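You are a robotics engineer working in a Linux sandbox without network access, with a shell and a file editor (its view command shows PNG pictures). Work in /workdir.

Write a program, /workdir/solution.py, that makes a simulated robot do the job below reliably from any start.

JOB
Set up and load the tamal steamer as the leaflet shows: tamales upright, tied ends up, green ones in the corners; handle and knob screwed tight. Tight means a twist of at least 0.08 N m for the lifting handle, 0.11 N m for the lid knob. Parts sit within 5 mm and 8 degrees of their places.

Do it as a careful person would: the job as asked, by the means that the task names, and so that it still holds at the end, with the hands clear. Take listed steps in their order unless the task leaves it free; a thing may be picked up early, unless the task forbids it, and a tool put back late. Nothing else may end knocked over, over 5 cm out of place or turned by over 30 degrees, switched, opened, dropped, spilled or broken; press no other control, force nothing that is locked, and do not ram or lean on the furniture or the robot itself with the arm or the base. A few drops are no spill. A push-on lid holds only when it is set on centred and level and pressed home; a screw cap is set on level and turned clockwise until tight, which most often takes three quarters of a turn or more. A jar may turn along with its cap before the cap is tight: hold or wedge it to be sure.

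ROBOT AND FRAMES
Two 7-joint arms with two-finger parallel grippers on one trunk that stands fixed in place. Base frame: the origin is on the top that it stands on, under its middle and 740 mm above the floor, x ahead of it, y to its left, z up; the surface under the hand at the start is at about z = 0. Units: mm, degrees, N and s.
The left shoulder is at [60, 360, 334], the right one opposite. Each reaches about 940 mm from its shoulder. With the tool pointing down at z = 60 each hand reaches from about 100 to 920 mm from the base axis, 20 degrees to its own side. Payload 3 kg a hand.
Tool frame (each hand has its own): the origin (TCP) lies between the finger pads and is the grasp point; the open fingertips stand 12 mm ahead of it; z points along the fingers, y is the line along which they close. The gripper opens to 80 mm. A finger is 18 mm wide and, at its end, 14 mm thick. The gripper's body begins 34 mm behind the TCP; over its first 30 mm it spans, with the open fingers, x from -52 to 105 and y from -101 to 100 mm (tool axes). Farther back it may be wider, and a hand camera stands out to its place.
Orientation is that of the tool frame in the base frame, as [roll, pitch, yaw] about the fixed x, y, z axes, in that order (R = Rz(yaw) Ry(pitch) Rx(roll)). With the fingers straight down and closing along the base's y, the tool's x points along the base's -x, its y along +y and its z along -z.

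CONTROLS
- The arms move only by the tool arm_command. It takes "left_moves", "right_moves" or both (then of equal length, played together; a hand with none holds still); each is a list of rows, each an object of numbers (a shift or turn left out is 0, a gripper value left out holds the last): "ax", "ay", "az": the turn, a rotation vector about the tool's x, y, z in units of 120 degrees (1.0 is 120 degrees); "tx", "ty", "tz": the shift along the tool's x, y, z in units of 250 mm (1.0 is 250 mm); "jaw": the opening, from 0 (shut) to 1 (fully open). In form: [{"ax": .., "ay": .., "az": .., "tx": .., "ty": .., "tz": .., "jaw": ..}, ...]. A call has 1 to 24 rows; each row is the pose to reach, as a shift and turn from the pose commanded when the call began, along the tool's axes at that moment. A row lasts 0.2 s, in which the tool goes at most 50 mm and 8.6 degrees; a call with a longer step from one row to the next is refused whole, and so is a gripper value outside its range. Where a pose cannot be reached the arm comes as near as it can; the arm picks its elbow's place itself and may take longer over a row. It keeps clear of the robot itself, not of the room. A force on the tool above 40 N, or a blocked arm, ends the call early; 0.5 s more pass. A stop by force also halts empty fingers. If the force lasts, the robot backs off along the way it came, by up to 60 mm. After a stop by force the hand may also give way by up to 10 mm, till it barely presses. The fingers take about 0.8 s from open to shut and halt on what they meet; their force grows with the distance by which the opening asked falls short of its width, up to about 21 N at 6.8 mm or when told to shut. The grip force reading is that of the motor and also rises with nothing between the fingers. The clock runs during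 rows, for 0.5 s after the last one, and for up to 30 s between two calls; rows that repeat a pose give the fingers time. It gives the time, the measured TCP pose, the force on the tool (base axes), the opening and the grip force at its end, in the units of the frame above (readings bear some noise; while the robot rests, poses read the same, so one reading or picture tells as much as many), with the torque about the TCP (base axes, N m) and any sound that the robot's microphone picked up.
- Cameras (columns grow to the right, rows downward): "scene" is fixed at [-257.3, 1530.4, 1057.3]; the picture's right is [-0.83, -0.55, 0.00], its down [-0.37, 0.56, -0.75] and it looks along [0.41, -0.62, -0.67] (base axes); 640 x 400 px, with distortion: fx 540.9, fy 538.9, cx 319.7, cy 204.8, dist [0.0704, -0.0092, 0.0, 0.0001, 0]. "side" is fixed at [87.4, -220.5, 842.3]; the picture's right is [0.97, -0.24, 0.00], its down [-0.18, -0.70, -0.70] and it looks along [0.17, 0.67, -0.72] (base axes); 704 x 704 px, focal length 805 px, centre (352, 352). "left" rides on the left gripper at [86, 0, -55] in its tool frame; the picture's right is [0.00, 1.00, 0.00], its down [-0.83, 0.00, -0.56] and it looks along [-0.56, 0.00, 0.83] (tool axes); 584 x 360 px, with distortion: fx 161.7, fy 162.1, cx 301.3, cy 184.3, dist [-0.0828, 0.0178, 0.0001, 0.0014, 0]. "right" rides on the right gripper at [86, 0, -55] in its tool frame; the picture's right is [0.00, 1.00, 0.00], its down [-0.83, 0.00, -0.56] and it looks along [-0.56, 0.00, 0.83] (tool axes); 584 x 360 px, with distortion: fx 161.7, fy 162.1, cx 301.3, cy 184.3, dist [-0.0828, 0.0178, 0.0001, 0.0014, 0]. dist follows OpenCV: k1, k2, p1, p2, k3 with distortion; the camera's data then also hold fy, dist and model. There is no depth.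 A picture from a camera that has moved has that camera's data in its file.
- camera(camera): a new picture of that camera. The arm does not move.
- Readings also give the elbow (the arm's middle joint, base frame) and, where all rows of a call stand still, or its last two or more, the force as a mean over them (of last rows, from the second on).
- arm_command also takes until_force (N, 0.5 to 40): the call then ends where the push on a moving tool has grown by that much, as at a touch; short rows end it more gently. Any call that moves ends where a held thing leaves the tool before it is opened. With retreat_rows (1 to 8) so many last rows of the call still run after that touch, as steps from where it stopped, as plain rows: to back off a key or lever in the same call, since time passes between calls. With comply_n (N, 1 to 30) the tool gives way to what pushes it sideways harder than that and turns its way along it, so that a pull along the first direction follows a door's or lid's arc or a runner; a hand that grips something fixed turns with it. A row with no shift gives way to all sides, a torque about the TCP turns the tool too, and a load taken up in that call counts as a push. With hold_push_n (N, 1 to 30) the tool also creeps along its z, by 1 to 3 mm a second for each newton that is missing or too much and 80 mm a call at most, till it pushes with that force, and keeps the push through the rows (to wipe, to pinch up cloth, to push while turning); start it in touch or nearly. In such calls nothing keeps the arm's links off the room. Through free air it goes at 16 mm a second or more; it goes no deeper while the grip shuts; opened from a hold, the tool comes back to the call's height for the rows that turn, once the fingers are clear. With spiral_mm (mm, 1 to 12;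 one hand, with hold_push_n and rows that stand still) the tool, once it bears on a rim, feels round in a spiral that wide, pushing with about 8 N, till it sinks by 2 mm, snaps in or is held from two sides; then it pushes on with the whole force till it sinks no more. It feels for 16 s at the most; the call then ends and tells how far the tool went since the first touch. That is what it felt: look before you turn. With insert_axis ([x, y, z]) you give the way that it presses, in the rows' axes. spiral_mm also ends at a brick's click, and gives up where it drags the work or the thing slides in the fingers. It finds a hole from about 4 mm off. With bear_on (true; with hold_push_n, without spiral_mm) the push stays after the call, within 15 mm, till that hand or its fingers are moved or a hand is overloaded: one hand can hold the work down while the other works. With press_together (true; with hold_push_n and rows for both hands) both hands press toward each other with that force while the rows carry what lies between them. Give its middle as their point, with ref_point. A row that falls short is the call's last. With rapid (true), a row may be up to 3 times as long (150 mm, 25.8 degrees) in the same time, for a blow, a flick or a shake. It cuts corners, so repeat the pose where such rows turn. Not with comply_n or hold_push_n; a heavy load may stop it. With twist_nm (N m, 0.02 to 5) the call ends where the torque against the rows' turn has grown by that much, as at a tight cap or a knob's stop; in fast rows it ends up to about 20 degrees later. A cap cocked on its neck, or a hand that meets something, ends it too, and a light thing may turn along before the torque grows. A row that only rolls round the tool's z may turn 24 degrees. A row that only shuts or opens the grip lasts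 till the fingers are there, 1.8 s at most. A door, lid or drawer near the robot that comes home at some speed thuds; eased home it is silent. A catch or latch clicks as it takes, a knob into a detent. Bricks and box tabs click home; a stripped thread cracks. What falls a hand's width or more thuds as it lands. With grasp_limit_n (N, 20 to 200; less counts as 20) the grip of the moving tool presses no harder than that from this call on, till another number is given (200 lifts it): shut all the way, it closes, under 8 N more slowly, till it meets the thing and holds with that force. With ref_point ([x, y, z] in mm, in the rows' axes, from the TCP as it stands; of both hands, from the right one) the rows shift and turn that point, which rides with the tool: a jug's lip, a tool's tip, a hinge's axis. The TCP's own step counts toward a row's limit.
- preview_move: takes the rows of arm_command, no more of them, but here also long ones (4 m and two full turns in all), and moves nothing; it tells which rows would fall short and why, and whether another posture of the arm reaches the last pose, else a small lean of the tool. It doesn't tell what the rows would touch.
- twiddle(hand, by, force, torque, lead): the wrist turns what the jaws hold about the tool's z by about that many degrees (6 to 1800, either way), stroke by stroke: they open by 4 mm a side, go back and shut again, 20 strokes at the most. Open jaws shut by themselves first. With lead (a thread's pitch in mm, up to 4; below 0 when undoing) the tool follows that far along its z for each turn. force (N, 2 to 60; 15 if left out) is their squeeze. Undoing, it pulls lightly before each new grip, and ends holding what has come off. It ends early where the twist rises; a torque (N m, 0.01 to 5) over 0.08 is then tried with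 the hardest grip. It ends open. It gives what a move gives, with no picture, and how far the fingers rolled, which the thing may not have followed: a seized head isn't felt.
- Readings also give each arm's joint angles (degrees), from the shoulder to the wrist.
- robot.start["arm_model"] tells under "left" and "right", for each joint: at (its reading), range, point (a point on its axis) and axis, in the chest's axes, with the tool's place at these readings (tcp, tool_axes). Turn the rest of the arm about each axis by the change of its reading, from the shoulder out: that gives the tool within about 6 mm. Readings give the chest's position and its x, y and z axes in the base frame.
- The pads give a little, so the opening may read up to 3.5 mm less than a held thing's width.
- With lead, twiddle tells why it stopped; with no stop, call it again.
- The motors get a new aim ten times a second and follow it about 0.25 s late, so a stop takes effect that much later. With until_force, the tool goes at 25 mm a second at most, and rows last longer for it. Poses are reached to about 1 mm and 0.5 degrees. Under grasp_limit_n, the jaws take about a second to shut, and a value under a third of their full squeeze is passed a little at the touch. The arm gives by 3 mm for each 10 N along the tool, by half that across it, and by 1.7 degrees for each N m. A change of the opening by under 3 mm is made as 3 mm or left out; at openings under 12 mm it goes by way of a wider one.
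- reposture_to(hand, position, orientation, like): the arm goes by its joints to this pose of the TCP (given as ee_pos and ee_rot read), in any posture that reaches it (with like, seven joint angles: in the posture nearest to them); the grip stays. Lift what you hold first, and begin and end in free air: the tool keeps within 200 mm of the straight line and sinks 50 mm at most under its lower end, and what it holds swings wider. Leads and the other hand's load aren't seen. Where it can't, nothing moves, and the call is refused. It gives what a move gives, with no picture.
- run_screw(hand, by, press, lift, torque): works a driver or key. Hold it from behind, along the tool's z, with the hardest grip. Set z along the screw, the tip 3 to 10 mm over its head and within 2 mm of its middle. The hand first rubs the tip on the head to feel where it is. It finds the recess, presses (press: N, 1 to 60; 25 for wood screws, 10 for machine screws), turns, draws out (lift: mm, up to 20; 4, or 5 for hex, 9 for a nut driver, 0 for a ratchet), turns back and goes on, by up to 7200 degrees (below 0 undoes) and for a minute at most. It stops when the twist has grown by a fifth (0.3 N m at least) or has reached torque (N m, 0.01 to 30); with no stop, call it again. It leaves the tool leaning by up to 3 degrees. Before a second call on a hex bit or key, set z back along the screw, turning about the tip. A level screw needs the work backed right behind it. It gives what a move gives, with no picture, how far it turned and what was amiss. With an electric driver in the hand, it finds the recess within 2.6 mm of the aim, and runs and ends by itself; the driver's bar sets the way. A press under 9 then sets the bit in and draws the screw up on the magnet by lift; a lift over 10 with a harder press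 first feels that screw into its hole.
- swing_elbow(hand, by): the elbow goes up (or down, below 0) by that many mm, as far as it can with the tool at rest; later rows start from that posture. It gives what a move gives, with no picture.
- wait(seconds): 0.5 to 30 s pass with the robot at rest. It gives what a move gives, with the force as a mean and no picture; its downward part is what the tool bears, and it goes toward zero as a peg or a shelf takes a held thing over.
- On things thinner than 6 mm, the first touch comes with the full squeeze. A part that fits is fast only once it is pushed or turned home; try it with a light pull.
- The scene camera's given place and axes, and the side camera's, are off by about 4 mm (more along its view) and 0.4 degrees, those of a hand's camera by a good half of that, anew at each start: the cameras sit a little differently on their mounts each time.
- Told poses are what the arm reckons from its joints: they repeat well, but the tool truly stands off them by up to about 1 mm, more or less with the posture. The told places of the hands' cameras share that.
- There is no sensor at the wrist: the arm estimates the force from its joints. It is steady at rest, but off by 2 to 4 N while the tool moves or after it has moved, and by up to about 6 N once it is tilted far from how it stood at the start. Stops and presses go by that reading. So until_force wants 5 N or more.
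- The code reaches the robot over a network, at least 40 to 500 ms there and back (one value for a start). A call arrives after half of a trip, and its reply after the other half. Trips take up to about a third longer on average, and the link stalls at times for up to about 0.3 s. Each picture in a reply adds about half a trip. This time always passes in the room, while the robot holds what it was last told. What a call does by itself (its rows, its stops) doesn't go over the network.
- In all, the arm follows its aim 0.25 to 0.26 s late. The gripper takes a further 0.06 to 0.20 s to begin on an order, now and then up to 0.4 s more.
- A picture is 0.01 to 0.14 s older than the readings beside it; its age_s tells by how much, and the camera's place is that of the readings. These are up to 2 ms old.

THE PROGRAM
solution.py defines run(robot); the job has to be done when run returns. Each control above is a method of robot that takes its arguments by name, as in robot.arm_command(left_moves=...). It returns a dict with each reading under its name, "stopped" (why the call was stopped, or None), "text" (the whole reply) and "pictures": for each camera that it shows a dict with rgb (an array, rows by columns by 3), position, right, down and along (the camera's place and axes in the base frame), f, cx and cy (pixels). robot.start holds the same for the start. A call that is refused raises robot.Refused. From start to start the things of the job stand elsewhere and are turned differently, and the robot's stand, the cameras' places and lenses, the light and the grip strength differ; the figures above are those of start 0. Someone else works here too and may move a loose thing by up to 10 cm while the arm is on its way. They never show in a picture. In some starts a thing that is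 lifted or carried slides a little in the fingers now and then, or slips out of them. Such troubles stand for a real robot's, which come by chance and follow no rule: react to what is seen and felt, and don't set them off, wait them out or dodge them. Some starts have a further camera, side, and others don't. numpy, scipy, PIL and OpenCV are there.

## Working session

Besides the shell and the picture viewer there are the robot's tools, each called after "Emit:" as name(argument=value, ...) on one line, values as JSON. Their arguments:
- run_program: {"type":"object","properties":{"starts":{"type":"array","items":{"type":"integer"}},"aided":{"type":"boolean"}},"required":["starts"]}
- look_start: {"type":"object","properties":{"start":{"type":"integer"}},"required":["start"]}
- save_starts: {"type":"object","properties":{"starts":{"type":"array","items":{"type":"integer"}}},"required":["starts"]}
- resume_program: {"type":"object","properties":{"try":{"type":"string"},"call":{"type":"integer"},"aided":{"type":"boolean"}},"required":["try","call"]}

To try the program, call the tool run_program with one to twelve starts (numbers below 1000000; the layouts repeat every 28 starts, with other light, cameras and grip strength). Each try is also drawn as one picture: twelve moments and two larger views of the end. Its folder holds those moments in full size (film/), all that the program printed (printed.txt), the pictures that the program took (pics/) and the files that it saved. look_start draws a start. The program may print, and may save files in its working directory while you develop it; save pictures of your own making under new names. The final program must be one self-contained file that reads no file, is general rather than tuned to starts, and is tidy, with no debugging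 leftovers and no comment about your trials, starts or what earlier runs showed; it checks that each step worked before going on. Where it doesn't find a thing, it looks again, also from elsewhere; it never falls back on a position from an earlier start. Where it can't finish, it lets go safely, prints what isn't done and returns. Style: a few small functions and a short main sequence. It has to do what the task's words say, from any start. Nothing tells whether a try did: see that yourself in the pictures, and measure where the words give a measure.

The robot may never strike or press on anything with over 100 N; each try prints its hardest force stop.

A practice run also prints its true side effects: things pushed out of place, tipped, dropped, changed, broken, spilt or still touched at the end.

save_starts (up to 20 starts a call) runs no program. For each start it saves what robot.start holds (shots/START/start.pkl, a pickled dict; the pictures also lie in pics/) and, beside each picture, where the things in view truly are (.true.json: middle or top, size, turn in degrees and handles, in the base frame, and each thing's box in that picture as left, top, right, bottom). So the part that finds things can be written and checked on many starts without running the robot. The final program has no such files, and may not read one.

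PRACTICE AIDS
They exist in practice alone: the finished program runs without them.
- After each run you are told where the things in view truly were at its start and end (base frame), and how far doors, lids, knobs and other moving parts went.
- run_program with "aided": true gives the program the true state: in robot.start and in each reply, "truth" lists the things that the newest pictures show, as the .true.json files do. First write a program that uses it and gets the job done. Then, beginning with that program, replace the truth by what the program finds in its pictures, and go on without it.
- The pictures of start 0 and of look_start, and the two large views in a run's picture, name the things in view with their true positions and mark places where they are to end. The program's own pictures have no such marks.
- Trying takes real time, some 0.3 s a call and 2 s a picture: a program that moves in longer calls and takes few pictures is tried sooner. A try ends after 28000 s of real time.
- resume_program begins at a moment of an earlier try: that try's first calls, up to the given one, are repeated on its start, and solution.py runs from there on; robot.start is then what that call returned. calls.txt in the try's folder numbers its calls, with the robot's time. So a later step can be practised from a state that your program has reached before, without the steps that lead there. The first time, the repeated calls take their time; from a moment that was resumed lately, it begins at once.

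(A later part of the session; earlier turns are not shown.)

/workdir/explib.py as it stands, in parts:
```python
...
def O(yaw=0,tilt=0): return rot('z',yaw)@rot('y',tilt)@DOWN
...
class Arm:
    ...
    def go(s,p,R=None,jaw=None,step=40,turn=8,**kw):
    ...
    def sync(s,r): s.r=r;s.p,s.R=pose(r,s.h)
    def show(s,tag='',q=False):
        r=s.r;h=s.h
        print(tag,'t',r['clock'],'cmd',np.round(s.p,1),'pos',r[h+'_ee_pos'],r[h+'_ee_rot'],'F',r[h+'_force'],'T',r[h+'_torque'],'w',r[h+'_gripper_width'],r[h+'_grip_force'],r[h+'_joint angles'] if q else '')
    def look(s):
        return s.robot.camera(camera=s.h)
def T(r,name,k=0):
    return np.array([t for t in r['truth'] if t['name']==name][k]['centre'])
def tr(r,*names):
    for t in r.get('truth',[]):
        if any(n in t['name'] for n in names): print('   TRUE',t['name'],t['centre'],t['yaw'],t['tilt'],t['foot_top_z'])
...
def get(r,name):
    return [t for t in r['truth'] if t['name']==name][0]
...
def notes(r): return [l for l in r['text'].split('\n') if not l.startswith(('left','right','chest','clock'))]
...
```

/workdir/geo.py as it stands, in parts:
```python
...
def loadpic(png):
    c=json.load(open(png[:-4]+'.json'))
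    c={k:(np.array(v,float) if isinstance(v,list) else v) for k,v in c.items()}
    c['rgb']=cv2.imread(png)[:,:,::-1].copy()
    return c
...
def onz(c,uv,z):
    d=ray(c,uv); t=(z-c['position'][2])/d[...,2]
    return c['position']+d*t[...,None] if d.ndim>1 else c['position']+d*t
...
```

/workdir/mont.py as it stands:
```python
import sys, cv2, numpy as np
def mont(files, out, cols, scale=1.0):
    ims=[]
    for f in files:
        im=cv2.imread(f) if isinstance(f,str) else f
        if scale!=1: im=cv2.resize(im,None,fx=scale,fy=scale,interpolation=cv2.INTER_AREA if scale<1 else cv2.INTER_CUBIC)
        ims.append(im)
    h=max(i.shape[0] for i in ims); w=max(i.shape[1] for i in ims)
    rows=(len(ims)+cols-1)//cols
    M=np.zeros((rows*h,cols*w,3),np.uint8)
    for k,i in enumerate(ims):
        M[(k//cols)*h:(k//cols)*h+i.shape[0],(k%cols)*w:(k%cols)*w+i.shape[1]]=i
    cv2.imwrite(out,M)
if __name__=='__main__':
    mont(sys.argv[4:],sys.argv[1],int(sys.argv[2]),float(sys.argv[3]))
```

Emit:
run_program(starts=[3,11,14], aided=true)

```text
start 3: the program ran to its end; ended at 134 s after 100 calls; force stops 0; side effects: ts leaf1 broken; ts leaf2 broken; ts leaf3 broken; picture: runs/017_start3/film.png
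truly, at the start (base frame, mm): tamal steamer pot middle [356.0, 555.0, 49.0], turned -88.0 degrees; steaming rack middle [220.0, 939.0, 25.0], turned -105.0 degrees; silver divider middle [340.0, 734.0, 33.0], turned 0.0 degrees; red divider middle [340.0, 802.0, 33.0], turned 0.0 degrees; silver divider middle [340.0, 700.0, 33.0], turned 0.0 degrees; red divider middle [340.0, 768.0, 33.0], turned 0.0 degrees; banana-leaf tamal middle [409.0, 369.0, 28.0], turned -95.0 degrees; banana-leaf tamal middle [407.0, 304.0, 28.0], turned -90.0 degrees; banana-leaf tamal middle [405.0, 231.0, 28.0], turned -93.0 degrees; banana-leaf tamal middle [403.0, 165.0, 28.0], turned -88.0 degrees; corn-husk tamal middle [274.0, 378.0, 28.0], turned -89.0 degrees; corn-husk tamal middle [272.0, 304.0, 28.0], turned -94.0 degrees; corn-husk tamal middle [270.0, 237.0, 28.0], turned -91.0 degrees; corn-husk tamal middle [268.0, 163.0, 28.0], turned -96.0 degrees; domed steamer lid middle [449.0, 933.0, 34.0], turned -95.0 degrees; lifting handle middle [195.0, 780.0, 39.0], turned -90.0 degrees
truly, at the end (base frame, mm): tamal steamer pot middle [356.0, 555.0, 49.0], turned -88.0 degrees; steaming rack middle [220.0, 939.0, 25.0], turned -105.0 degrees; silver divider middle [340.0, 734.0, 33.0], turned 0.0 degrees; red divider middle [340.0, 802.0, 33.0], turned 0.0 degrees; silver divider middle [340.0, 700.0, 33.0], turned 0.0 degrees; red divider middle [340.0, 768.0, 33.0], turned 0.0 degrees; banana-leaf tamal middle [409.0, 369.0, 28.0], turned -95.0 degrees; banana-leaf tamal middle [407.0, 304.0, 28.0], turned -90.0 degrees; banana-leaf tamal middle [405.0, 231.0, 28.0], turned -93.0 degrees; banana-leaf tamal middle [402.0, 165.0, 28.0], turned -88.0 degrees; corn-husk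 tamal middle [274.0, 378.0, 28.0], turned -89.0 degrees; corn-husk tamal middle [272.0, 304.0, 28.0], turned -94.0 degrees; corn-husk tamal middle [270.0, 237.0, 28.0], turned -91.0 degrees; corn-husk tamal middle [268.0, 163.0, 28.0], turned -96.0 degrees; domed steamer lid middle [449.0, 933.0, 34.0], turned -95.0 degrees; lifting handle middle [195.0, 780.0, 39.0], turned -90.0 degrees
   34 18.5 19.8/12.2,20.0/9.1 19.9/10.6,19.9/10.4 19.8/10.9,19.8/10.8 19.8/10.7,19.8/10.6
   34 17.7 18.9/10.5,18.9/10.1 18.8/11.4,18.8/11.4 19.0/8.7,19.0/8.2 18.8/11.4,18.8/11.3
   34 17 18.1/9.0,18.1/8.5 17.9/10.0,18.1/8.0 18.1/8.6,18.1/8.3 17.9/10.1,18.1/8.4
   48 32.5 32.9/10.9,32.8/0.1 32.8/0.1,32.8/0.0 32.8/0.0,32.8/0.0 32.8/0.1,32.8/0.1
   48 32 32.6/2.8,32.6/2.9 32.5/3.7,32.5/2.6 27.8/21.0,32.3/0.1 STOP 32.3/0.1,32.3/0.1
   48 31.3 30.2/6.1,30.2/6.0 30.4/5.0,30.4/5.4 30.4/5.4,30.4/5.5 30.4/5.8,30.4/5.5

start 11: the program ran to its end; ended at 137 s after 100 calls; force stops 0; side effects: none; picture: runs/017_start11/film.png
truly, at the start (base frame, mm): tamal steamer pot middle [351.0, 567.0, 49.0], turned -87.0 degrees; steaming rack middle [228.0, 933.0, 25.0], turned -109.0 degrees; silver divider middle [340.0, 734.0, 33.0], turned 0.0 degrees; red divider middle [340.0, 802.0, 33.0], turned 0.0 degrees; silver divider middle [340.0, 700.0, 33.0], turned 0.0 degrees; red divider middle [340.0, 768.0, 33.0], turned 0.0 degrees; banana-leaf tamal middle [404.0, 348.0, 28.0], turned -90.0 degrees; banana-leaf tamal middle [408.0, 282.0, 28.0], turned -85.0 degrees; banana-leaf tamal middle [412.0, 209.0, 28.0], turned -88.0 degrees; banana-leaf tamal middle [416.0, 144.0, 28.0], turned -83.0 degrees; corn-husk tamal middle [269.0, 345.0, 28.0], turned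 -84.0 degrees; corn-husk tamal middle [273.0, 271.0, 28.0], turned -89.0 degrees; corn-husk tamal middle [277.0, 204.0, 28.0], turned -86.0 degrees; corn-husk tamal middle [281.0, 129.0, 28.0], turned -91.0 degrees; domed steamer lid middle [572.0, 861.0, 34.0], turned -91.0 degrees; lifting handle middle [195.0, 780.0, 39.0], turned -90.0 degrees
truly, at the end (base frame, mm): tamal steamer pot middle [351.0, 567.0, 49.0], turned -87.0 degrees; steaming rack middle [228.0, 933.0, 25.0], turned -109.0 degrees; silver divider middle [340.0, 734.0, 33.0], turned 0.0 degrees; red divider middle [340.0, 802.0, 33.0], turned 0.0 degrees; silver divider middle [340.0, 700.0, 33.0], turned 0.0 degrees; red divider middle [340.0, 768.0, 33.0], turned 0.0 degrees; banana-leaf tamal middle [404.0, 348.0, 28.0], turned -90.0 degrees; banana-leaf tamal middle [408.0, 281.0, 28.0], turned -85.0 degrees; banana-leaf tamal middle [412.0, 208.0, 28.0], turned -88.0 degrees; banana-leaf tamal middle [416.0, 143.0, 28.0], turned -83.0 degrees; corn-husk tamal middle [269.0, 345.0, 28.0], turned -84.0 degrees; corn-husk tamal middle [273.0, 271.0, 28.0], turned -89.0 degrees; corn-husk tamal middle [277.0, 204.0, 28.0], turned -86.0 degrees; corn-husk tamal middle [281.0, 129.0, 28.0], turned -91.0 degrees; domed steamer lid middle [572.0, 861.0, 34.0], turned -91.0 degrees; lifting handle middle [195.0, 780.0, 39.0], turned -90.0 degrees
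   34 18.5 20.5/9.7,20.4/9.7 20.4/9.3,20.4/9.7 20.3/10.6,20.5/9.0 20.4/9.9,20.3/9.6
   34 17.7 20.3/11.9,20.2/11.3 20.2/12.5,20.2/12.9 20.2/12.9,20.2/12.4 20.2/12.8,20.2/13.1
   34 17 19.4/12.1,19.4/12.5 19.4/12.5,19.4/12.9 19.4/13.1,19.4/13.0 19.4/11.0,19.4/10.4
   48 32.5 33.8/8.3,33.8/8.0 34.0/8.2,34.0/8.2 33.8/9.6,33.8/8.3 34.3/6.2,34.2/6.3
   48 32 33.8/7.9,33.8/8.6 33.8/8.8,33.8/8.3 33.7/9.8,33.8/7.7 33.8/7.5,33.8/8.0
   48 31.3 32.9/7.2,32.9/6.4 32.9/7.2,32.9/6.3 33.0/7.1,32.9/7.3 33.0/7.2,32.9/7.3

start 14: the program ran to its end; ended at 136 s after 100 calls; force stops 0; side effects: none; picture: runs/017_start14/film.png
truly, at the start (base frame, mm): tamal steamer pot middle [307.0, 540.0, 49.0], turned -89.0 degrees; steaming rack middle [187.0, 937.0, 25.0], turned -74.0 degrees; silver divider middle [340.0, 734.0, 33.0], turned 0.0 degrees; red divider middle [340.0, 802.0, 33.0], turned 0.0 degrees; silver divider middle [340.0, 700.0, 33.0], turned 0.0 degrees; red divider middle [340.0, 768.0, 33.0], turned 0.0 degrees; banana-leaf tamal middle [394.0, 359.0, 28.0], turned -93.0 degrees; banana-leaf tamal middle [395.0, 293.0, 28.0], turned -88.0 degrees; banana-leaf tamal middle [395.0, 221.0, 28.0], turned -91.0 degrees; banana-leaf tamal middle [396.0, 155.0, 28.0], turned -86.0 degrees; corn-husk tamal middle [259.0, 363.0, 28.0], turned -87.0 degrees; corn-husk tamal middle [260.0, 289.0, 28.0], turned -92.0 degrees; corn-husk tamal middle [260.0, 221.0, 28.0], turned -89.0 degrees; corn-husk tamal middle [261.0, 147.0, 28.0], turned -94.0 degrees; domed steamer lid middle [476.0, 940.0, 34.0], turned -92.0 degrees; lifting handle middle [195.0, 780.0, 39.0], turned -90.0 degrees
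truly, at the end (base frame, mm): tamal steamer pot middle [307.0, 540.0, 49.0], turned -89.0 degrees; steaming rack middle [187.0, 937.0, 25.0], turned -74.0 degrees; silver divider middle [340.0, 734.0, 33.0], turned 0.0 degrees; red divider middle [340.0, 802.0, 33.0], turned 0.0 degrees; silver divider middle [340.0, 700.0, 33.0], turned 0.0 degrees; red divider middle [340.0, 768.0, 33.0], turned 0.0 degrees; banana-leaf tamal middle [394.0, 359.0, 28.0], turned -93.0 degrees; banana-leaf tamal middle [395.0, 293.0, 28.0], turned -88.0 degrees; banana-leaf tamal middle [395.0, 221.0, 28.0], turned -91.0 degrees; banana-leaf tamal middle [396.0, 155.0, 28.0], turned -86.0 degrees; corn-husk tamal middle [259.0, 363.0, 28.0], turned -87.0 degrees; corn-husk tamal middle [260.0, 289.0, 28.0], turned -92.0 degrees; corn-husk tamal middle [260.0, 221.0, 28.0], turned -89.0 degrees; corn-husk tamal middle [261.0, 147.0, 28.0], turned -94.0 degrees; domed steamer lid middle [476.0, 940.0, 34.0], turned -92.0 degrees; lifting handle middle [195.0, 780.0, 39.0], turned -90.0 degrees
   34 18.5 20.6/7.5,20.6/7.6 20.4/9.1,20.4/8.9 20.6/8.6,20.4/8.8 20.6/9.2,20.4/9.1
   34 17.7 20.4/9.5,20.4/9.8 20.4/9.7,20.4/9.9 20.4/9.1,20.4/9.6 20.4/10.0,20.4/9.5
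   34 17 20.2/12.0,20.2/11.6 20.2/12.2,20.2/11.7 20.2/12.3,20.2/11.7 20.2/11.7,20.2/11.7
   48 32.5 34.0/6.5,34.0/6.1 34.0/6.0,34.0/6.1 34.0/6.3,34.0/7.5 34.0/6.7,34.0/6.7
   48 32 34.0/6.6,34.0/6.5 34.0/6.6,34.0/6.4 34.0/6.9,34.0/6.1 34.0/6.8,34.0/6.5
   48 31.3 33.6/10.2,33.6/9.6 33.8/9.1,33.8/9.4 33.8/8.8,33.8/9.6 33.8/9.2,33.8/8.8
```

```bash
cd /workdir && cat explib.py > solution.py && cat >> solution.py <<'E'
def rd(r): return '%.1f/%.1f%s'%(r['left_gripper_width'],r['left_grip_force'],'S' if r['stopped'] else '')
def run(robot):
    a=Arm(robot);b=Arm(robot,'right')
    a.go([300,700,300]);a.go([195,780,160],O(0))
    h=T(a.look(),'lifting handle');a.go([h[0],h[1],68],jaw=40)
    for j in (23.6,23.2,22.8,22.4,22,21,20,19,17,0):
        robot.arm_command(left_moves=[dict(jaw=34/80)])
        r=robot.arm_command(left_moves=[dict(jaw=j/80)]);t=r['clock']
        o=[rd(r)]+[rd(robot.wait(seconds=0.5)) for k in range(3)]
        r0=robot.arm_command(left_moves=[dict(jaw=34/80)])
        r=robot.arm_command(left_moves=[dict(jaw=j/80,tz=0.2/250)])
        o+=['|',rd(r),'%.1f'%(r['clock']-r0['clock'])]+[rd(robot.wait(seconds=0.5)) for k in range(2)]
        robot.arm_command(left_moves=[dict(jaw=34/80,tz=-0.2/250)])
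        print(j,*o)
    robot.arm_command(left_moves=[dict(jaw=44/80)]);a.go([h[0],h[1],160])
E
```

```text
(no output)
```

Emit:
run_program(starts=[3,11,14], aided=true)

```text
start 3: the program ran to its end; ended at 114 s after 106 calls; force stops 0; side effects: none; picture: runs/018_start3/film.png
truly, at the start (base frame, mm): tamal steamer pot middle [356.0, 555.0, 49.0], turned -88.0 degrees; steaming rack middle [220.0, 939.0, 25.0], turned -105.0 degrees; silver divider middle [340.0, 734.0, 33.0], turned 0.0 degrees; red divider middle [340.0, 802.0, 33.0], turned 0.0 degrees; silver divider middle [340.0, 700.0, 33.0], turned 0.0 degrees; red divider middle [340.0, 768.0, 33.0], turned 0.0 degrees; banana-leaf tamal middle [409.0, 369.0, 28.0], turned -95.0 degrees; banana-leaf tamal middle [407.0, 304.0, 28.0], turned -90.0 degrees; banana-leaf tamal middle [405.0, 231.0, 28.0], turned -93.0 degrees; banana-leaf tamal middle [403.0, 165.0, 28.0], turned -88.0 degrees; corn-husk tamal middle [274.0, 378.0, 28.0], turned -89.0 degrees; corn-husk tamal middle [272.0, 304.0, 28.0], turned -94.0 degrees; corn-husk tamal middle [270.0, 237.0, 28.0], turned -91.0 degrees; corn-husk tamal middle [268.0, 163.0, 28.0], turned -96.0 degrees; domed steamer lid middle [449.0, 933.0, 34.0], turned -95.0 degrees; lifting handle middle [195.0, 780.0, 39.0], turned -90.0 degrees
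truly, at the end (base frame, mm): tamal steamer pot middle [356.0, 555.0, 49.0], turned -88.0 degrees; steaming rack middle [220.0, 939.0, 25.0], turned -105.0 degrees; silver divider middle [340.0, 734.0, 33.0], turned 0.0 degrees; red divider middle [340.0, 802.0, 33.0], turned 0.0 degrees; silver divider middle [340.0, 700.0, 33.0], turned 0.0 degrees; red divider middle [340.0, 768.0, 33.0], turned 0.0 degrees; banana-leaf tamal middle [409.0, 369.0, 28.0], turned -95.0 degrees; banana-leaf tamal middle [407.0, 304.0, 28.0], turned -90.0 degrees; banana-leaf tamal middle [405.0, 231.0, 28.0], turned -93.0 degrees; banana-leaf tamal middle [403.0, 165.0, 28.0], turned -88.0 degrees; corn-husk tamal middle [274.0, 378.0, 28.0], turned -89.0 degrees; corn-husk tamal middle [272.0, 304.0, 28.0], turned -94.0 degrees; corn-husk tamal middle [270.0, 237.0, 28.0], turned -91.0 degrees; corn-husk tamal middle [268.0, 163.0, 28.0], turned -96.0 degrees; domed steamer lid middle [449.0, 933.0, 34.0], turned -95.0 degrees; lifting handle middle [195.0, 780.0, 39.0], turned -90.0 degrees
23.6 24.1/0.3 24.1/0.3 24.1/0.5 24.1/0.2 | 24.1/0.0 1.0 24.1/0.1 24.1/0.1
23.2 23.2/36.7S 23.2/36.6 23.2/36.6 23.2/36.4 | 23.3/37.2S 1.4 23.3/37.0 23.3/36.8
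22.8 23.4/17.8 23.4/16.9 23.4/17.2 23.4/17.4 | 23.5/18.2 1.2 23.4/17.7 23.4/18.4
22.4 23.5/18.7 23.5/18.5 23.5/18.7 23.5/18.1 | 23.4/17.7 0.9 23.4/17.9 23.4/18.2
22 23.5/18.6 23.5/17.9 23.5/18.1 23.5/18.1 | 23.5/18.2 1.2 23.5/17.9 23.5/18.1
21 23.4/18.2 23.4/18.1 23.4/18.0 23.4/18.6 | 23.4/18.5 1.0 23.4/18.5 23.4/18.6
20 23.4/23.0 23.4/22.7 23.4/23.0 23.4/22.5 | 23.3/21.9 0.9 23.3/22.1 23.3/21.9
19 23.4/30.0 23.4/29.7 23.4/30.1 23.3/29.8 | 23.4/33.3 1.1 23.4/33.7 23.4/33.5
17 23.4/37.9 23.3/38.1 23.3/37.7 23.3/37.8 | 23.4/37.4 1.5 23.3/37.3 23.3/37.1
0 23.3/37.9 23.3/38.3 23.3/38.4 23.3/38.1 | 23.4/38.2 1.0 23.3/37.7 23.3/38.9

start 11: the program ran to its end; ended at 116 s after 106 calls; force stops 0; side effects: none; picture: runs/018_start11/film.png
truly, at the start (base frame, mm): tamal steamer pot middle [351.0, 567.0, 49.0], turned -87.0 degrees; steaming rack middle [228.0, 933.0, 25.0], turned -109.0 degrees; silver divider middle [340.0, 734.0, 33.0], turned 0.0 degrees; red divider middle [340.0, 802.0, 33.0], turned 0.0 degrees; silver divider middle [340.0, 700.0, 33.0], turned 0.0 degrees; red divider middle [340.0, 768.0, 33.0], turned 0.0 degrees; banana-leaf tamal middle [404.0, 348.0, 28.0], turned -90.0 degrees; banana-leaf tamal middle [408.0, 282.0, 28.0], turned -85.0 degrees; banana-leaf tamal middle [412.0, 209.0, 28.0], turned -88.0 degrees; banana-leaf tamal middle [416.0, 144.0, 28.0], turned -83.0 degrees; corn-husk tamal middle [269.0, 345.0, 28.0], turned -84.0 degrees; corn-husk tamal middle [273.0, 271.0, 28.0], turned -89.0 degrees; corn-husk tamal middle [277.0, 204.0, 28.0], turned -86.0 degrees; corn-husk tamal middle [281.0, 129.0, 28.0], turned -91.0 degrees; domed steamer lid middle [572.0, 861.0, 34.0], turned -91.0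 degrees; lifting handle middle [195.0, 780.0, 39.0], turned -90.0 degrees
truly, at the end (base frame, mm): tamal steamer pot middle [351.0, 567.0, 49.0], turned -87.0 degrees; steaming rack middle [228.0, 933.0, 25.0], turned -109.0 degrees; silver divider middle [340.0, 734.0, 33.0], turned 0.0 degrees; red divider middle [340.0, 802.0, 33.0], turned 0.0 degrees; silver divider middle [340.0, 700.0, 33.0], turned 0.0 degrees; red divider middle [340.0, 768.0, 33.0], turned 0.0 degrees; banana-leaf tamal middle [404.0, 348.0, 28.0], turned -90.0 degrees; banana-leaf tamal middle [408.0, 282.0, 28.0], turned -85.0 degrees; banana-leaf tamal middle [412.0, 209.0, 28.0], turned -88.0 degrees; banana-leaf tamal middle [416.0, 144.0, 28.0], turned -83.0 degrees; corn-husk tamal middle [269.0, 345.0, 28.0], turned -84.0 degrees; corn-husk tamal middle [273.0, 271.0, 28.0], turned -89.0 degrees; corn-husk tamal middle [277.0, 204.0, 28.0], turned -86.0 degrees; corn-husk tamal middle [281.0, 129.0, 28.0], turned -91.0 degrees; domed steamer lid middle [572.0, 861.0, 34.0], turned -91.0 degrees; lifting handle middle [195.0, 780.0, 39.0], turned -90.0 degrees
23.6 24.0/0.1 24.0/0.1 24.0/0.1 24.0/0.1 | 24.0/0.0 1.0 24.0/0.1 24.0/0.1
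23.2 24.0/18.0 24.0/18.1 24.0/18.4 24.0/17.7 | 24.0/18.4 1.2 24.0/18.2 24.0/18.2
22.8 24.0/18.0 24.0/18.4 24.0/17.8 24.0/17.8 | 24.0/18.3 1.2 24.0/18.0 24.0/17.8
22.4 24.0/17.4 24.0/18.4 24.0/18.2 24.0/17.9 | 24.0/18.3 1.1 24.0/18.0 24.0/18.1
22 24.0/18.6 24.0/18.8 24.0/18.6 24.0/18.6 | 24.0/17.8 1.2 24.0/18.6 24.0/17.7
21 24.0/18.2 24.0/18.9 24.0/18.1 24.0/17.9 | 24.0/18.5 1.0 24.0/17.9 24.0/17.7
20 24.0/18.5 24.0/18.3 24.0/18.0 24.0/18.3 | 24.0/17.3 1.0 24.0/17.8 24.0/18.0
19 24.0/23.5 24.0/23.5 24.0/23.0 24.0/23.4 | 24.0/23.6 1.2 24.0/23.1 24.0/23.0
17 24.0/25.6 24.0/25.8 24.0/26.2 24.0/25.6 | 24.0/25.9 1.7 24.0/26.2 24.0/25.9
0 23.4/26.0 23.4/26.8 23.4/26.5 23.4/26.1 | 23.5/25.9 1.0 23.4/25.7 23.4/25.6

start 14: the program ran to its end; ended at 124 s after 106 calls; force stops 0; side effects: none; picture: runs/018_start14/film.png
truly, at the start (base frame, mm): tamal steamer pot middle [307.0, 540.0, 49.0], turned -89.0 degrees; steaming rack middle [187.0, 937.0, 25.0], turned -74.0 degrees; silver divider middle [340.0, 734.0, 33.0], turned 0.0 degrees; red divider middle [340.0, 802.0, 33.0], turned 0.0 degrees; silver divider middle [340.0, 700.0, 33.0], turned 0.0 degrees; red divider middle [340.0, 768.0, 33.0], turned 0.0 degrees; banana-leaf tamal middle [394.0, 359.0, 28.0], turned -93.0 degrees; banana-leaf tamal middle [395.0, 293.0, 28.0], turned -88.0 degrees; banana-leaf tamal middle [395.0, 221.0, 28.0], turned -91.0 degrees; banana-leaf tamal middle [396.0, 155.0, 28.0], turned -86.0 degrees; corn-husk tamal middle [259.0, 363.0, 28.0], turned -87.0 degrees; corn-husk tamal middle [260.0, 289.0, 28.0], turned -92.0 degrees; corn-husk tamal middle [260.0, 221.0, 28.0], turned -89.0 degrees; corn-husk tamal middle [261.0, 147.0, 28.0],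 turned -94.0 degrees; domed steamer lid middle [476.0, 940.0, 34.0], turned -92.0 degrees; lifting handle middle [195.0, 780.0, 39.0], turned -90.0 degrees
truly, at the end (base frame, mm): tamal steamer pot middle [307.0, 540.0, 49.0], turned -89.0 degrees; steaming rack middle [187.0, 937.0, 25.0], turned -74.0 degrees; silver divider middle [340.0, 734.0, 33.0], turned 0.0 degrees; red divider middle [340.0, 802.0, 33.0], turned 0.0 degrees; silver divider middle [340.0, 700.0, 33.0], turned 0.0 degrees; red divider middle [340.0, 768.0, 33.0], turned 0.0 degrees; banana-leaf tamal middle [394.0, 359.0, 28.0], turned -93.0 degrees; banana-leaf tamal middle [395.0, 293.0, 28.0], turned -88.0 degrees; banana-leaf tamal middle [395.0, 221.0, 28.0], turned -91.0 degrees; banana-leaf tamal middle [396.0, 155.0, 28.0], turned -86.0 degrees; corn-husk tamal middle [259.0, 363.0, 28.0], turned -87.0 degrees; corn-husk tamal middle [260.0, 289.0, 28.0], turned -92.0 degrees; corn-husk tamal middle [260.0, 221.0, 28.0], turned -89.0 degrees; corn-husk tamal middle [261.0, 147.0, 28.0], turned -94.0 degrees; domed steamer lid middle [476.0, 940.0, 34.0], turned -92.0 degrees; lifting handle middle [195.0, 779.0, 39.0], turned -90.0 degrees
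23.6 23.9/0.1 23.9/0.4 23.9/0.5 23.9/0.1 | 24.1/0.0 1.1 24.1/0.1 24.1/0.0
23.2 23.1/31.5 23.1/31.6 23.1/31.3 23.1/31.5 | 23.1/31.6 1.0 23.1/31.3 23.1/31.3
22.8 23.1/32.2 23.1/32.3 23.1/32.4 23.1/32.4 | 23.3/18.5 1.0 23.1/32.1 23.1/31.4
22.4 23.3/18.5 23.3/18.1 23.3/18.8 23.3/18.9 | 23.3/18.6 1.1 23.3/18.9 23.3/18.3
22 23.3/18.5 23.3/18.4 23.3/19.0 23.3/18.5 | 23.3/18.2 1.0 23.3/18.6 23.3/18.3
21 23.3/18.5 23.3/19.2 23.3/18.5 23.3/18.6 | 23.3/18.9 1.2 23.3/18.9 23.3/18.6
20 23.3/19.0 23.3/18.7 23.3/18.9 23.3/18.7 | 23.3/19.1 1.0 23.3/19.2 23.3/18.6
19 23.3/19.6 23.3/19.1 23.3/19.4 23.3/19.5 | 23.3/18.8 1.2 23.3/19.9 23.3/19.2
17 23.1/25.9 23.1/25.9 23.1/25.4 23.1/26.4 | 23.1/26.0 1.0 23.1/26.1 23.1/26.1
0 23.1/32.9 23.1/33.3 23.1/33.2 23.1/33.1 | 23.1/32.7 1.2 23.1/33.2 23.1/33.1
```

```bash
cd /workdir && cat > lay.py <<'E'
import json,glob,numpy as np
def layout(s):
    L={}
    for f in glob.glob(f'/workdir/shots/{s}/pics/*.true.json'):
        d=json.load(open(f));d=d if isinstance(d,list) else d.get('things',d)
        for t in d: L[(t['name'],tuple(t['centre']))]=t
    return list(L.values())
def named(L,n): return sorted([t for t in L if n in t['name']],key=lambda t:t['centre'][1])
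E
cat > s7.py <<'E'
from lay import *
from explib import O
def box(x,y,z,d=8):
    g=[np.linspace(a,b,max(2,int(np.ceil((b-a)/d))+1)) for a,b in (x,y,z)]
    return np.stack(np.meshgrid(*g),-1).reshape(-1,3)
HAND=np.vstack([box((-32,32),(-101,101),(-100,-34)),box((-52,-32),(-20,20),(-90,-38)),box((60,112),(-21,21),(-80,-43))])
def potd(P,c,yaw):
    q=P[:,:2]-c;r=np.linalg.norm(q,axis=1)
    d=np.hypot(np.maximum(r-94.5,0),np.maximum(P[:,2]-98,0))
    return d.min()
for s in range(28):
    L=layout(s);p=named(L,'pot')[0];o=[]
    for n in ('banana','corn'):
      for t in named(L,n)[-2:]:
        w=t['yaw']+90;u=np.array([np.cos(np.radians(w)),np.sin(np.radians(w)),0]);g=np.array(t['centre'])+u*41;g[2]=31
        o.append(n[0]+' '+' '.join('%3d'%potd(g+HAND@O(w,l).T,np.array(p['centre'][:2]),0) for l in (20,40)))
    print(s,' | '.join(o))
E
python3 s7.py
```

```text
0 b  61  65 | b   5  14 | c  65  65 | c   0   0
1 b  91 100 | b  51  64 | c  62  62 | c   0   0
2 b  59  67 | b  15  28 | c  46  46 | c   0   0
3 b  72  80 | b  26  39 | c  60  60 | c   0   0
4 b 114 125 | b  79 101 | c  49  53 | c   0   0
5 b 107 117 | b  69  82 | c  68  69 | c   0   0
6 b 147 158 | b 113 127 | c  90  94 | c  13  18
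7 b  60  67 | b  12  25 | c  52  52 | c   0   0
8 b  47  48 | b   0   0 | c  62  57 | c   0   0
9 b  77  81 | b  21  30 | c  79  79 | c   0   0
10 b  56  56 | b   0   0 | c  70  65 | c   2   0
11 b 101 106 | b  45  54 | c  99  99 | c  16  16
12 b 119 129 | b  82  96 | c  73  75 | c   0   0
13 b 100 109 | b  61  75 | c  66  66 | c   0   0
14 b  85  95 | b  46  59 | c  56  56 | c   0   0
15 b  66  71 | b  11  21 | c  67  67 | c   0   0
16 b  47  47 | b   0   0 | c  66  59 | c   0   0
17 b  84  93 | b  44  58 | c  57  57 | c   0   0
18 b  89  98 | b  50  64 | c  57  57 | c   0   0
19 b 114 124 | b  77  91 | c  70  72 | c   0   0
20 b  91  98 | b  41  52 | c  80  80 | c   0   0
21 b  88  97 | b  52  66 | c  53  53 | c   0   0
22 b  66  76 | b  31  45 | c  37  37 | c   0   0
23 b 131 143 | b  93 120 | c  56  63 | c   0   0
24 b 120 131 | b  85  99 | c  71  73 | c   0   0
25 b 113 122 | b  72  84 | c  82  83 | c   5   5
26 b  88  95 | b  40  51 | c  75  75 | c   0   0
27 b  48  54 | b   0   8 | c  47  47 | c   0   0
```

```bash
cd /workdir && cat explib.py > solution.py && cat >> solution.py <<'E'
def run(robot):
    a=Arm(robot);b=Arm(robot,'right')
    b.go([500,-200,380])
    a.go([400,600,330]);a.go([450,900,250],O(0),jaw=40)
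    r=a.look();L=T(r,'domed steamer lid');pot=T(robot.start,'tamal steamer pot')
    a.go([L[0],L[1],130]);a.look();a.go([L[0],L[1],71.5]);a.go(a.p,jaw=0);a.show('grip')
    a.go([L[0],L[1],200]);a.go([pot[0],pot[1]+200,200]);a.look();a.go([pot[0],pot[1],200]);r=a.look();tr(r,'lid','pot')
    a.go([pot[0]+1.5,pot[1],176]);a.look();a.go([pot[0]+1.5,pot[1],140],step=2,until_force=8);a.show('down');tr(a.look(),'lid','pot')
    a.go(a.p+[0,0,2]);a.go(a.p,jaw=40);a.go(a.p+[0,0,60]);r=a.look();tr(r,'lid','pot');L=T(r,'domed steamer lid')
    a.go([230,680,230]);a.go([200,670,120]);r=a.look();tr(r,'knob');K=T(r,'lid knob');print([t for t in r['truth'] if 'knob' in t['name']])
    a.go([K[0],K[1],70],jaw=60);a.look();a.go([K[0],K[1],45]);a.look();a.go([K[0]+30,K[1],25]);a.look();a.go([K[0]+30,K[1],50]);a.go([K[0],K[1],50])
    a.go([K[0],K[1],24]);a.go(a.p,jaw=0);a.show('grip');a.look()
    a.go([K[0],K[1],230]);a.go([L[0],L[1],230],O(140));a.go([L[0],L[1],200]);r=a.look();tr(r,'knob');K=T(r,'lid knob')
    a.go(a.p+[L[0]-K[0],L[1]-K[1],-8]);a.go(a.p-[0,0,30],step=1,until_force=6);a.show('on');tr(a.look(),'knob','lid')
    z=a.p[2];xy=a.p[:2].copy()
    for stroke in range(6):
        o=[]
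        for k in range(6):
            r=robot.arm_command(left_moves=[dict(az=9*(i+1)/120) for i in range(5)],hold_push_n=8);a.sync(r)
            o.append('%.1f/%.2f'%(r['left_ee_pos'][2],r['left_torque'][2]));n=notes(r)
            if n:o.append(str(n)[:100])
            if r['left_torque'][2]>0.45:break
        print(*o);tr(a.look(),'knob','steamer')
        if r['left_torque'][2]>0.45:break
        r=robot.arm_command(left_moves=[dict(tz=-2/250)]);r=robot.arm_command(left_moves=[dict(jaw=42/80)]);a.sync(r)
        a.go([xy[0],xy[1],a.p[2]],O(5));a.go(a.p,O(140));a.go(a.p,jaw=0)
    r=robot.arm_command(left_moves=[dict(tz=-2/250)]);r=robot.arm_command(left_moves=[dict(jaw=50/80)]);a.sync(r);a.show('open');a.go(a.p+[0,0,60]);a.look()
E
```

```text
(no output)
```

Emit:
run_program(starts=[0], aided=true)

```text
start 0: the program crashed; ended at 30 s after 24 calls; force stops 0; side effects: none; picture: runs/019_start0/film.png
truly, at the start (base frame, mm): tamal steamer pot middle [358.0, 552.0, 49.0], turned -101.0 degrees; steaming rack middle [178.0, 944.0, 25.0], turned -111.0 degrees; silver divider middle [340.0, 734.0, 33.0], turned 0.0 degrees; red divider middle [340.0, 802.0, 33.0], turned 0.0 degrees; silver divider middle [340.0, 700.0, 33.0], turned 0.0 degrees; red divider middle [340.0, 768.0, 33.0], turned 0.0 degrees; banana-leaf tamal middle [378.0, 365.0, 28.0], turned -93.0 degrees; banana-leaf tamal middle [379.0, 300.0, 28.0], turned -88.0 degrees; banana-leaf tamal middle [380.0, 227.0, 28.0], turned -91.0 degrees; banana-leaf tamal middle [380.0, 161.0, 28.0], turned -86.0 degrees; corn-husk tamal middle [243.0, 369.0, 28.0], turned -87.0 degrees; corn-husk tamal middle [244.0, 295.0, 28.0], turned -92.0 degrees; corn-husk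 tamal middle [245.0, 228.0, 28.0], turned -89.0 degrees; corn-husk tamal middle [245.0, 153.0, 28.0], turned -94.0 degrees; domed steamer lid middle [491.0, 951.0, 34.0], turned -107.0 degrees; lifting handle middle [195.0, 780.0, 39.0], turned -90.0 degrees
truly, at the end (base frame, mm): tamal steamer pot middle [358.0, 552.0, 49.0], turned -101.0 degrees; steaming rack middle [178.0, 944.0, 25.0], turned -111.0 degrees; silver divider middle [340.0, 734.0, 33.0], turned 0.0 degrees; red divider middle [340.0, 802.0, 33.0], turned 0.0 degrees; silver divider middle [340.0, 700.0, 33.0], turned 0.0 degrees; red divider middle [340.0, 768.0, 33.0], turned 0.0 degrees; banana-leaf tamal middle [378.0, 365.0, 28.0], turned -93.0 degrees; banana-leaf tamal middle [379.0, 300.0, 28.0], turned -88.0 degrees; banana-leaf tamal middle [380.0, 227.0, 28.0], turned -91.0 degrees; banana-leaf tamal middle [380.0, 161.0, 28.0], turned -86.0 degrees; corn-husk tamal middle [243.0, 369.0, 28.0], turned -87.0 degrees; corn-husk tamal middle [244.0, 295.0, 28.0], turned -92.0 degrees; corn-husk tamal middle [245.0, 228.0, 28.0], turned -89.0 degrees; corn-husk tamal middle [245.0, 153.0, 28.0], turned -94.0 degrees; domed steamer lid middle [359.0, 552.0, 124.0], turned -107.0 degrees; lifting handle middle [195.0, 780.0, 39.0], turned -90.0 degrees
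grip t 11.9 cmd [491.  951.   71.5] pos [490.5, 950.6, 71.4] [-179.9, -0.1, 179.9] F [1.0, -0.1, 1.2] T [-0.16, 0.21, -0.11] w 5.4 21.0 
   TRUE tamal steamer pot [358.0, 552.0, 49.0] -101.0 0 [0.0, 98.0]
   TRUE domed steamer lid [357.0, 551.0, 163.0] -107.0 0 [129.0, 197.0]
STOP stopped in row 10 (left hand): the force on the tool changed by as much as was asked; the 
down t 21.9 cmd [359.1 552.2 161.1] pos [359.1, 552.2, 161.1] [-179.9, -0.1, 180.0] F [1.4, 0.3, -1.9] T [-0.31, 0.37, 0.05] w 5.4 21.3 
   TRUE tamal steamer pot [358.0, 552.0, 49.0] -101.0 0 [0.0, 98.0]
   TRUE domed steamer lid [359.0, 552.0, 124.0] -107.0 0 [90.0, 158.0]
   TRUE tamal steamer pot [358.0, 552.0, 49.0] -101.0 0 [0.0, 98.0]
   TRUE domed steamer lid [359.0, 552.0, 124.0] -107.0 0 [90.0, 158.0]
Traceback (most recent call last):
  File "solution.py", line 97, in run
    a.go([230,680,230]);a.go([200,670,120]);r=a.look();tr(r,'knob');K=T(r,'lid knob');print([t for t in r['truth'] if 'knob' in t['name']])
                                                                      ~^^^^^^^^^^^^^^
  File "solution.py", line 43, in T
    return np.array([t for t in r['truth'] if t['name']==name][k]['centre'])
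                    ~~~~~~~~~~~~~~~~~~~~~~~~~~~~~~~~~~~~~~~~~~^^^
IndexError: list index out of range
```

```bash
cd /workdir && ls runs/019_start0/pics | grep png; F=$(ls runs/019_start0/pics/*_left.png | tail -8); python3 mont.py v/a.png 2 1 $F
```

```text
000_left.png
000_right.png
000_scene.png
000_side.png
005_left.png
007_left.png
013_left.png
015_left.png
018_left.png
020_left.png
025_left.png
028_left.png
```

View /workdir/v/a.png

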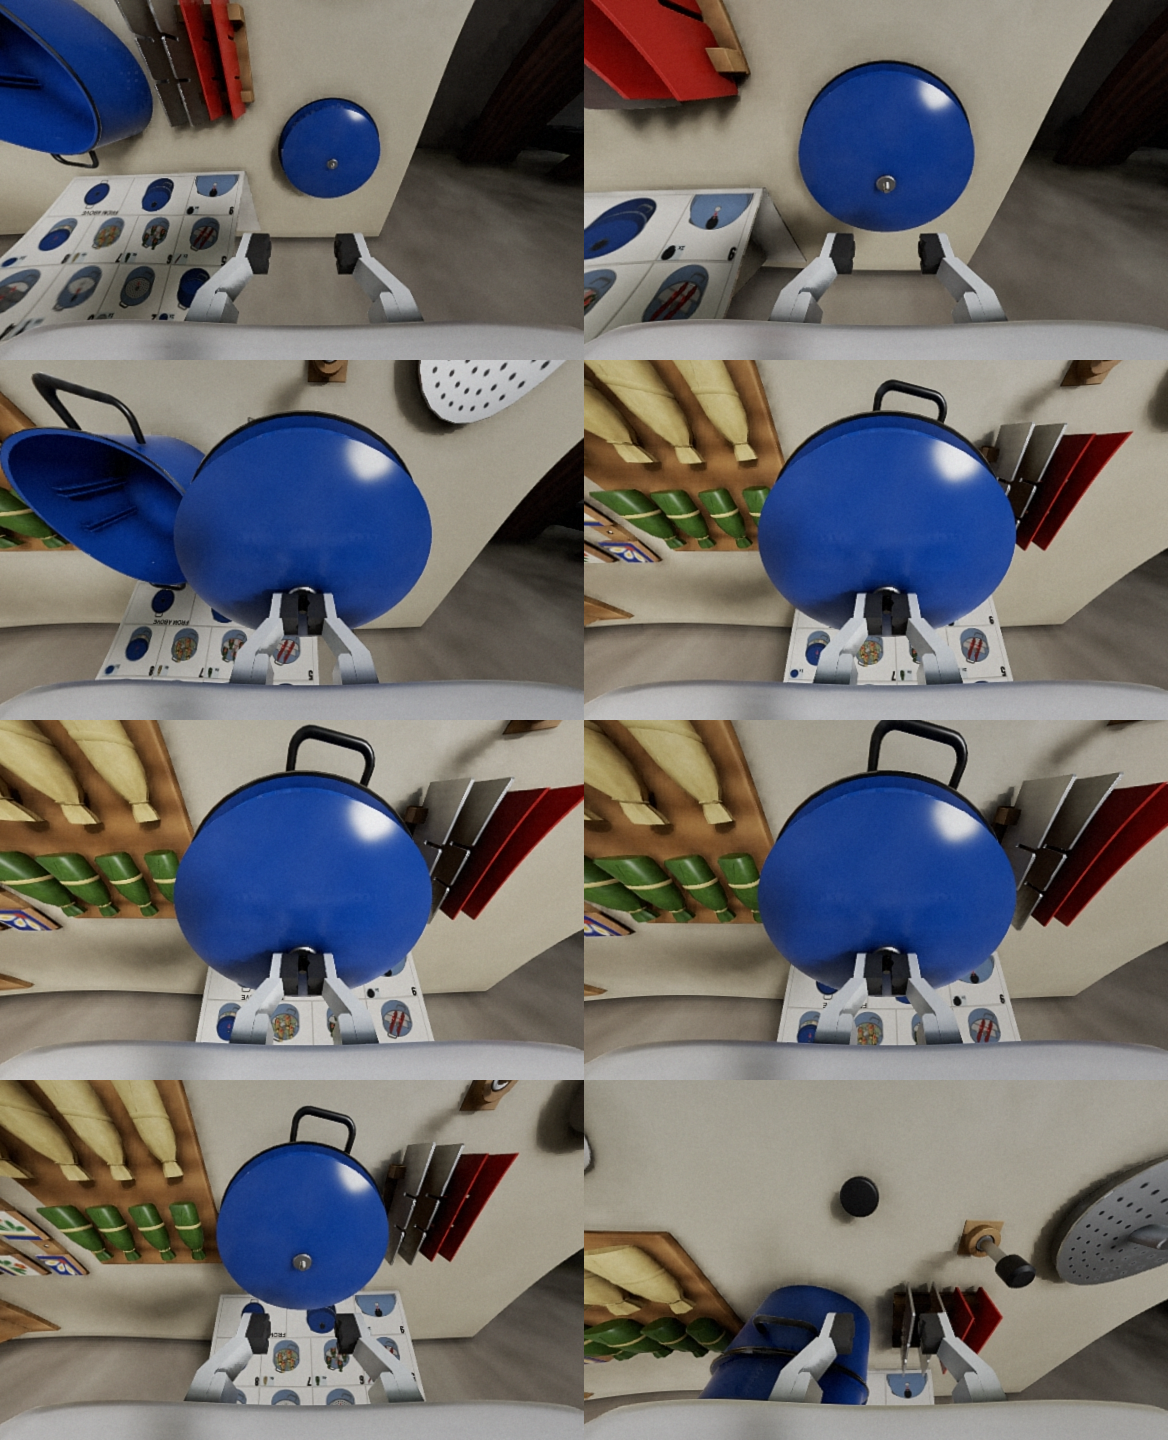

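```bash
cd /workdir && python3 -c "
from geo import *
c=loadpic('runs/019_start0/pics/028_left.png');print(onz(c,[276,116],26),onz(c,[257,116],26))" && cat explib.py > solution.py && cat >> solution.py <<'E'
def run(robot):
    a=Arm(robot);L=np.array([359,552.]);K=np.array([153,650.])
    a.go([K[0],K[1],70],O(0),jaw=60);r=a.look();print([t for t in r['truth'] if 'knob' in t['name']])
    try: K=T(r,'lid knob')
    except Exception: pass
    a.go([K[0],K[1],45]);a.look();a.go([K[0]-35,K[1],45]);a.go([K[0]-35,K[1],20]);a.look();a.go([K[0]-35,K[1],50]);a.go([K[0],K[1],50])
    a.go([K[0],K[1],24]);a.go(a.p,jaw=0);a.show('grip');a.look()
    a.go([K[0],K[1],230]);a.go([L[0],L[1],230],O(140));a.go([L[0],L[1],195]);r=a.look();tr(r,'knob')
    try:
        K=T(r,'lid knob');a.go(a.p+[L[0]-K[0],L[1]-K[1],-8])
    except Exception: a.go(a.p-[0,0,8])
    a.go(a.p-[0,0,20],step=1,until_force=6);a.show('on');tr(a.look(),'knob','lid')
    z=a.p[2];xy=a.p[:2].copy()
    for stroke in range(6):
        o=[]
        for k in range(6):
            r=robot.arm_command(left_moves=[dict(az=9*(i+1)/120) for i in range(5)],hold_push_n=8);a.sync(r)
            o.append('%.1f/%.2f'%(r['left_ee_pos'][2],r['left_torque'][2]));n=[x for x in notes(r) if 'true' not in x.lower()]
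            if n:o.append(str(n)[:100])
            if r['left_torque'][2]>0.45:break
        print(*o);tr(a.look(),'knob','steamer')
        if r['left_torque'][2]>0.45:break
        r=robot.arm_command(left_moves=[dict(tz=-2/250)]);r=robot.arm_command(left_moves=[dict(jaw=42/80)]);a.sync(r)
        a.go([xy[0],xy[1],a.p[2]],O(5));a.go(a.p,O(140));a.go(a.p,jaw=0)
    r=robot.arm_command(left_moves=[dict(tz=-2/250)]);r=robot.arm_command(left_moves=[dict(jaw=50/80)]);a.sync(r);a.show('open');a.go(a.p+[0,0,60]);a.look()
E
cat runs/019_start0/calls.txt | tail -3
```

```text
[143.37740638 648.74026642  26.        ] [143.11100163 632.00246231  26.        ]
22 27.8 s arm_command
23 29.2 s arm_command
24 29.4 s camera
```

Emit:
resume_program(try="019_start0", call=23, aided=true)

```text
start 0: the program ran to its end; ended at 184 s after 95 calls; force stops 15, the hardest at 40 N; side effects: none; picture: runs/020_start0/film.png
truly, at the start (base frame, mm): tamal steamer pot middle [358.0, 552.0, 49.0], turned -101.0 degrees; steaming rack middle [178.0, 944.0, 25.0], turned -111.0 degrees; silver divider middle [340.0, 734.0, 33.0], turned 0.0 degrees; red divider middle [340.0, 802.0, 33.0], turned 0.0 degrees; silver divider middle [340.0, 700.0, 33.0], turned 0.0 degrees; red divider middle [340.0, 768.0, 33.0], turned 0.0 degrees; banana-leaf tamal middle [378.0, 365.0, 28.0], turned -93.0 degrees; banana-leaf tamal middle [379.0, 300.0, 28.0], turned -88.0 degrees; banana-leaf tamal middle [380.0, 227.0, 28.0], turned -91.0 degrees; banana-leaf tamal middle [380.0, 161.0, 28.0], turned -86.0 degrees; corn-husk tamal middle [243.0, 369.0, 28.0], turned -87.0 degrees; corn-husk tamal middle [244.0, 295.0, 28.0], turned -92.0 degrees; corn-husk tamal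 middle [245.0, 228.0, 28.0], turned -89.0 degrees; corn-husk tamal middle [245.0, 153.0, 28.0], turned -94.0 degrees; domed steamer lid middle [491.0, 951.0, 34.0], turned -107.0 degrees; lifting handle middle [195.0, 780.0, 39.0], turned -90.0 degrees
truly, at the end (base frame, mm): tamal steamer pot middle [360.0, 553.0, 49.0], turned -106.0 degrees; steaming rack middle [178.0, 944.0, 25.0], turned -111.0 degrees; silver divider middle [340.0, 734.0, 33.0], turned 0.0 degrees; red divider middle [340.0, 802.0, 33.0], turned 0.0 degrees; silver divider middle [340.0, 700.0, 33.0], turned 0.0 degrees; red divider middle [340.0, 768.0, 33.0], turned 0.0 degrees; banana-leaf tamal middle [378.0, 365.0, 28.0], turned -93.0 degrees; banana-leaf tamal middle [379.0, 300.0, 28.0], turned -88.0 degrees; banana-leaf tamal middle [380.0, 227.0, 28.0], turned -91.0 degrees; banana-leaf tamal middle [380.0, 161.0, 28.0], turned -86.0 degrees; corn-husk tamal middle [243.0, 369.0, 28.0], turned -87.0 degrees; corn-husk tamal middle [244.0, 295.0, 28.0], turned -92.0 degrees; corn-husk tamal middle [245.0, 228.0, 28.0], turned -89.0 degrees; corn-husk tamal middle [245.0, 153.0, 28.0], turned -94.0 degrees; domed steamer lid middle [359.0, 551.0, 124.0], turned 150.0 degrees; lifting handle middle [195.0, 780.0, 39.0], turned -90.0 degrees
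.0] -107.0 0 [90.0, 158.0]
167.6/-0.12 166.3/-0.09 164.7/-0.13 163.7/-0.07 163.7/-0.15 163.7/-0.16
   TRUE tamal steamer pot [358.0, 552.0, 49.0] -101.0 0 [0.0, 98.0]
   TRUE domed steamer lid [359.0, 552.0, 124.0] -108.0 0 [90.0, 158.0]
162.1/-0.21 160.5/-0.16 160.5/-0.06 ['stops so far: 1, the hardest at 40 N', 'stopped in row 5 (left hand): the force on the tool passed 160.5/-0.26 ['stops so far: 2, the hardest at 40 N', 'stopped in row 2 (left hand): the force on the tool passed 160.3/-0.01 ['stops so far: 3, the hardest at 40 N', 'stopped in row 5 (left hand): the force on the tool passed 160.2/-0.04 ['stops so far: 4, the hardest at 40 N', 'stopped in row 5 (left hand): the force on the tool passed
   TRUE tamal steamer pot [360.0, 554.0, 49.0] -104.0 0 [0.0, 98.0]
   TRUE domed steamer lid [360.0, 554.0, 124.0] -155.0 0 [90.0, 158.0]
160.6/-0.08 ['stops so far: 4, the hardest at 40 N'] 160.4/-0.25 ['stops so far: 5, the hardest at 40 N', 'stopped in row 5 (left hand): the force on the tool passed 160.3/-0.16 ['stops so far: 6, the hardest at 40 N', 'stopped in row 4 (left hand): the force on the tool passed 160.3/-0.03 ['stops so far: 7, the hardest at 40 N', 'stopped in row 3 (left hand): the force on the tool passed 160.3/-0.12 ['stops so far: 8, the hardest at 40 N', 'stopped in row 3 (left hand): the force on the tool passed 160.3/-0.07 ['stops so far: 9, the hardest at 40 N', 'stopped in row 3 (left hand): the force on the tool passed
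   TRUE tamal steamer pot [359.0, 553.0, 49.0] -105.0 0 [0.0, 98.0]
   TRUE domed steamer lid [359.0, 553.0, 124.0] 169.0 0 [90.0, 158.0]
160.5/-0.10 ['stops so far: 9, the hardest at 40 N'] 161.4/0.09 ['stops so far: 10, the hardest at 40 N', 'stopped in row 4 (left hand): the force on the tool passe 160.3/-0.12 ['stops so far: 11, the hardest at 40 N', 'stopped in row 2 (left hand): the force on the tool passe 160.3/-0.27 ['stops so far: 12, the hardest at 40 N', 'stopped in row 2 (left hand): the force on the tool passe 160.3/0.11 ['stops so far: 13, the hardest at 40 N', 'stopped in row 5 (left hand): the force on the tool passe 160.3/-0.15 ['stops so far: 14, the hardest at 40 N', 'stopped in row 2 (left hand): the force on the tool passe
   TRUE tamal steamer pot [361.0, 553.0, 49.0] -106.0 0 [0.0, 98.0]
   TRUE domed steamer lid [360.0, 553.0, 124.0] 150.0 0 [90.0, 158.0]
open t 182.0 cmd [359.1 551.8 162.7] pos [359.1, 551.8, 162.7] [179.9, 0.2, -40.1] F [1.6, -0.8, 0.6] T [-0.12, 0.29, -0.13] w 50.0 0.1
```

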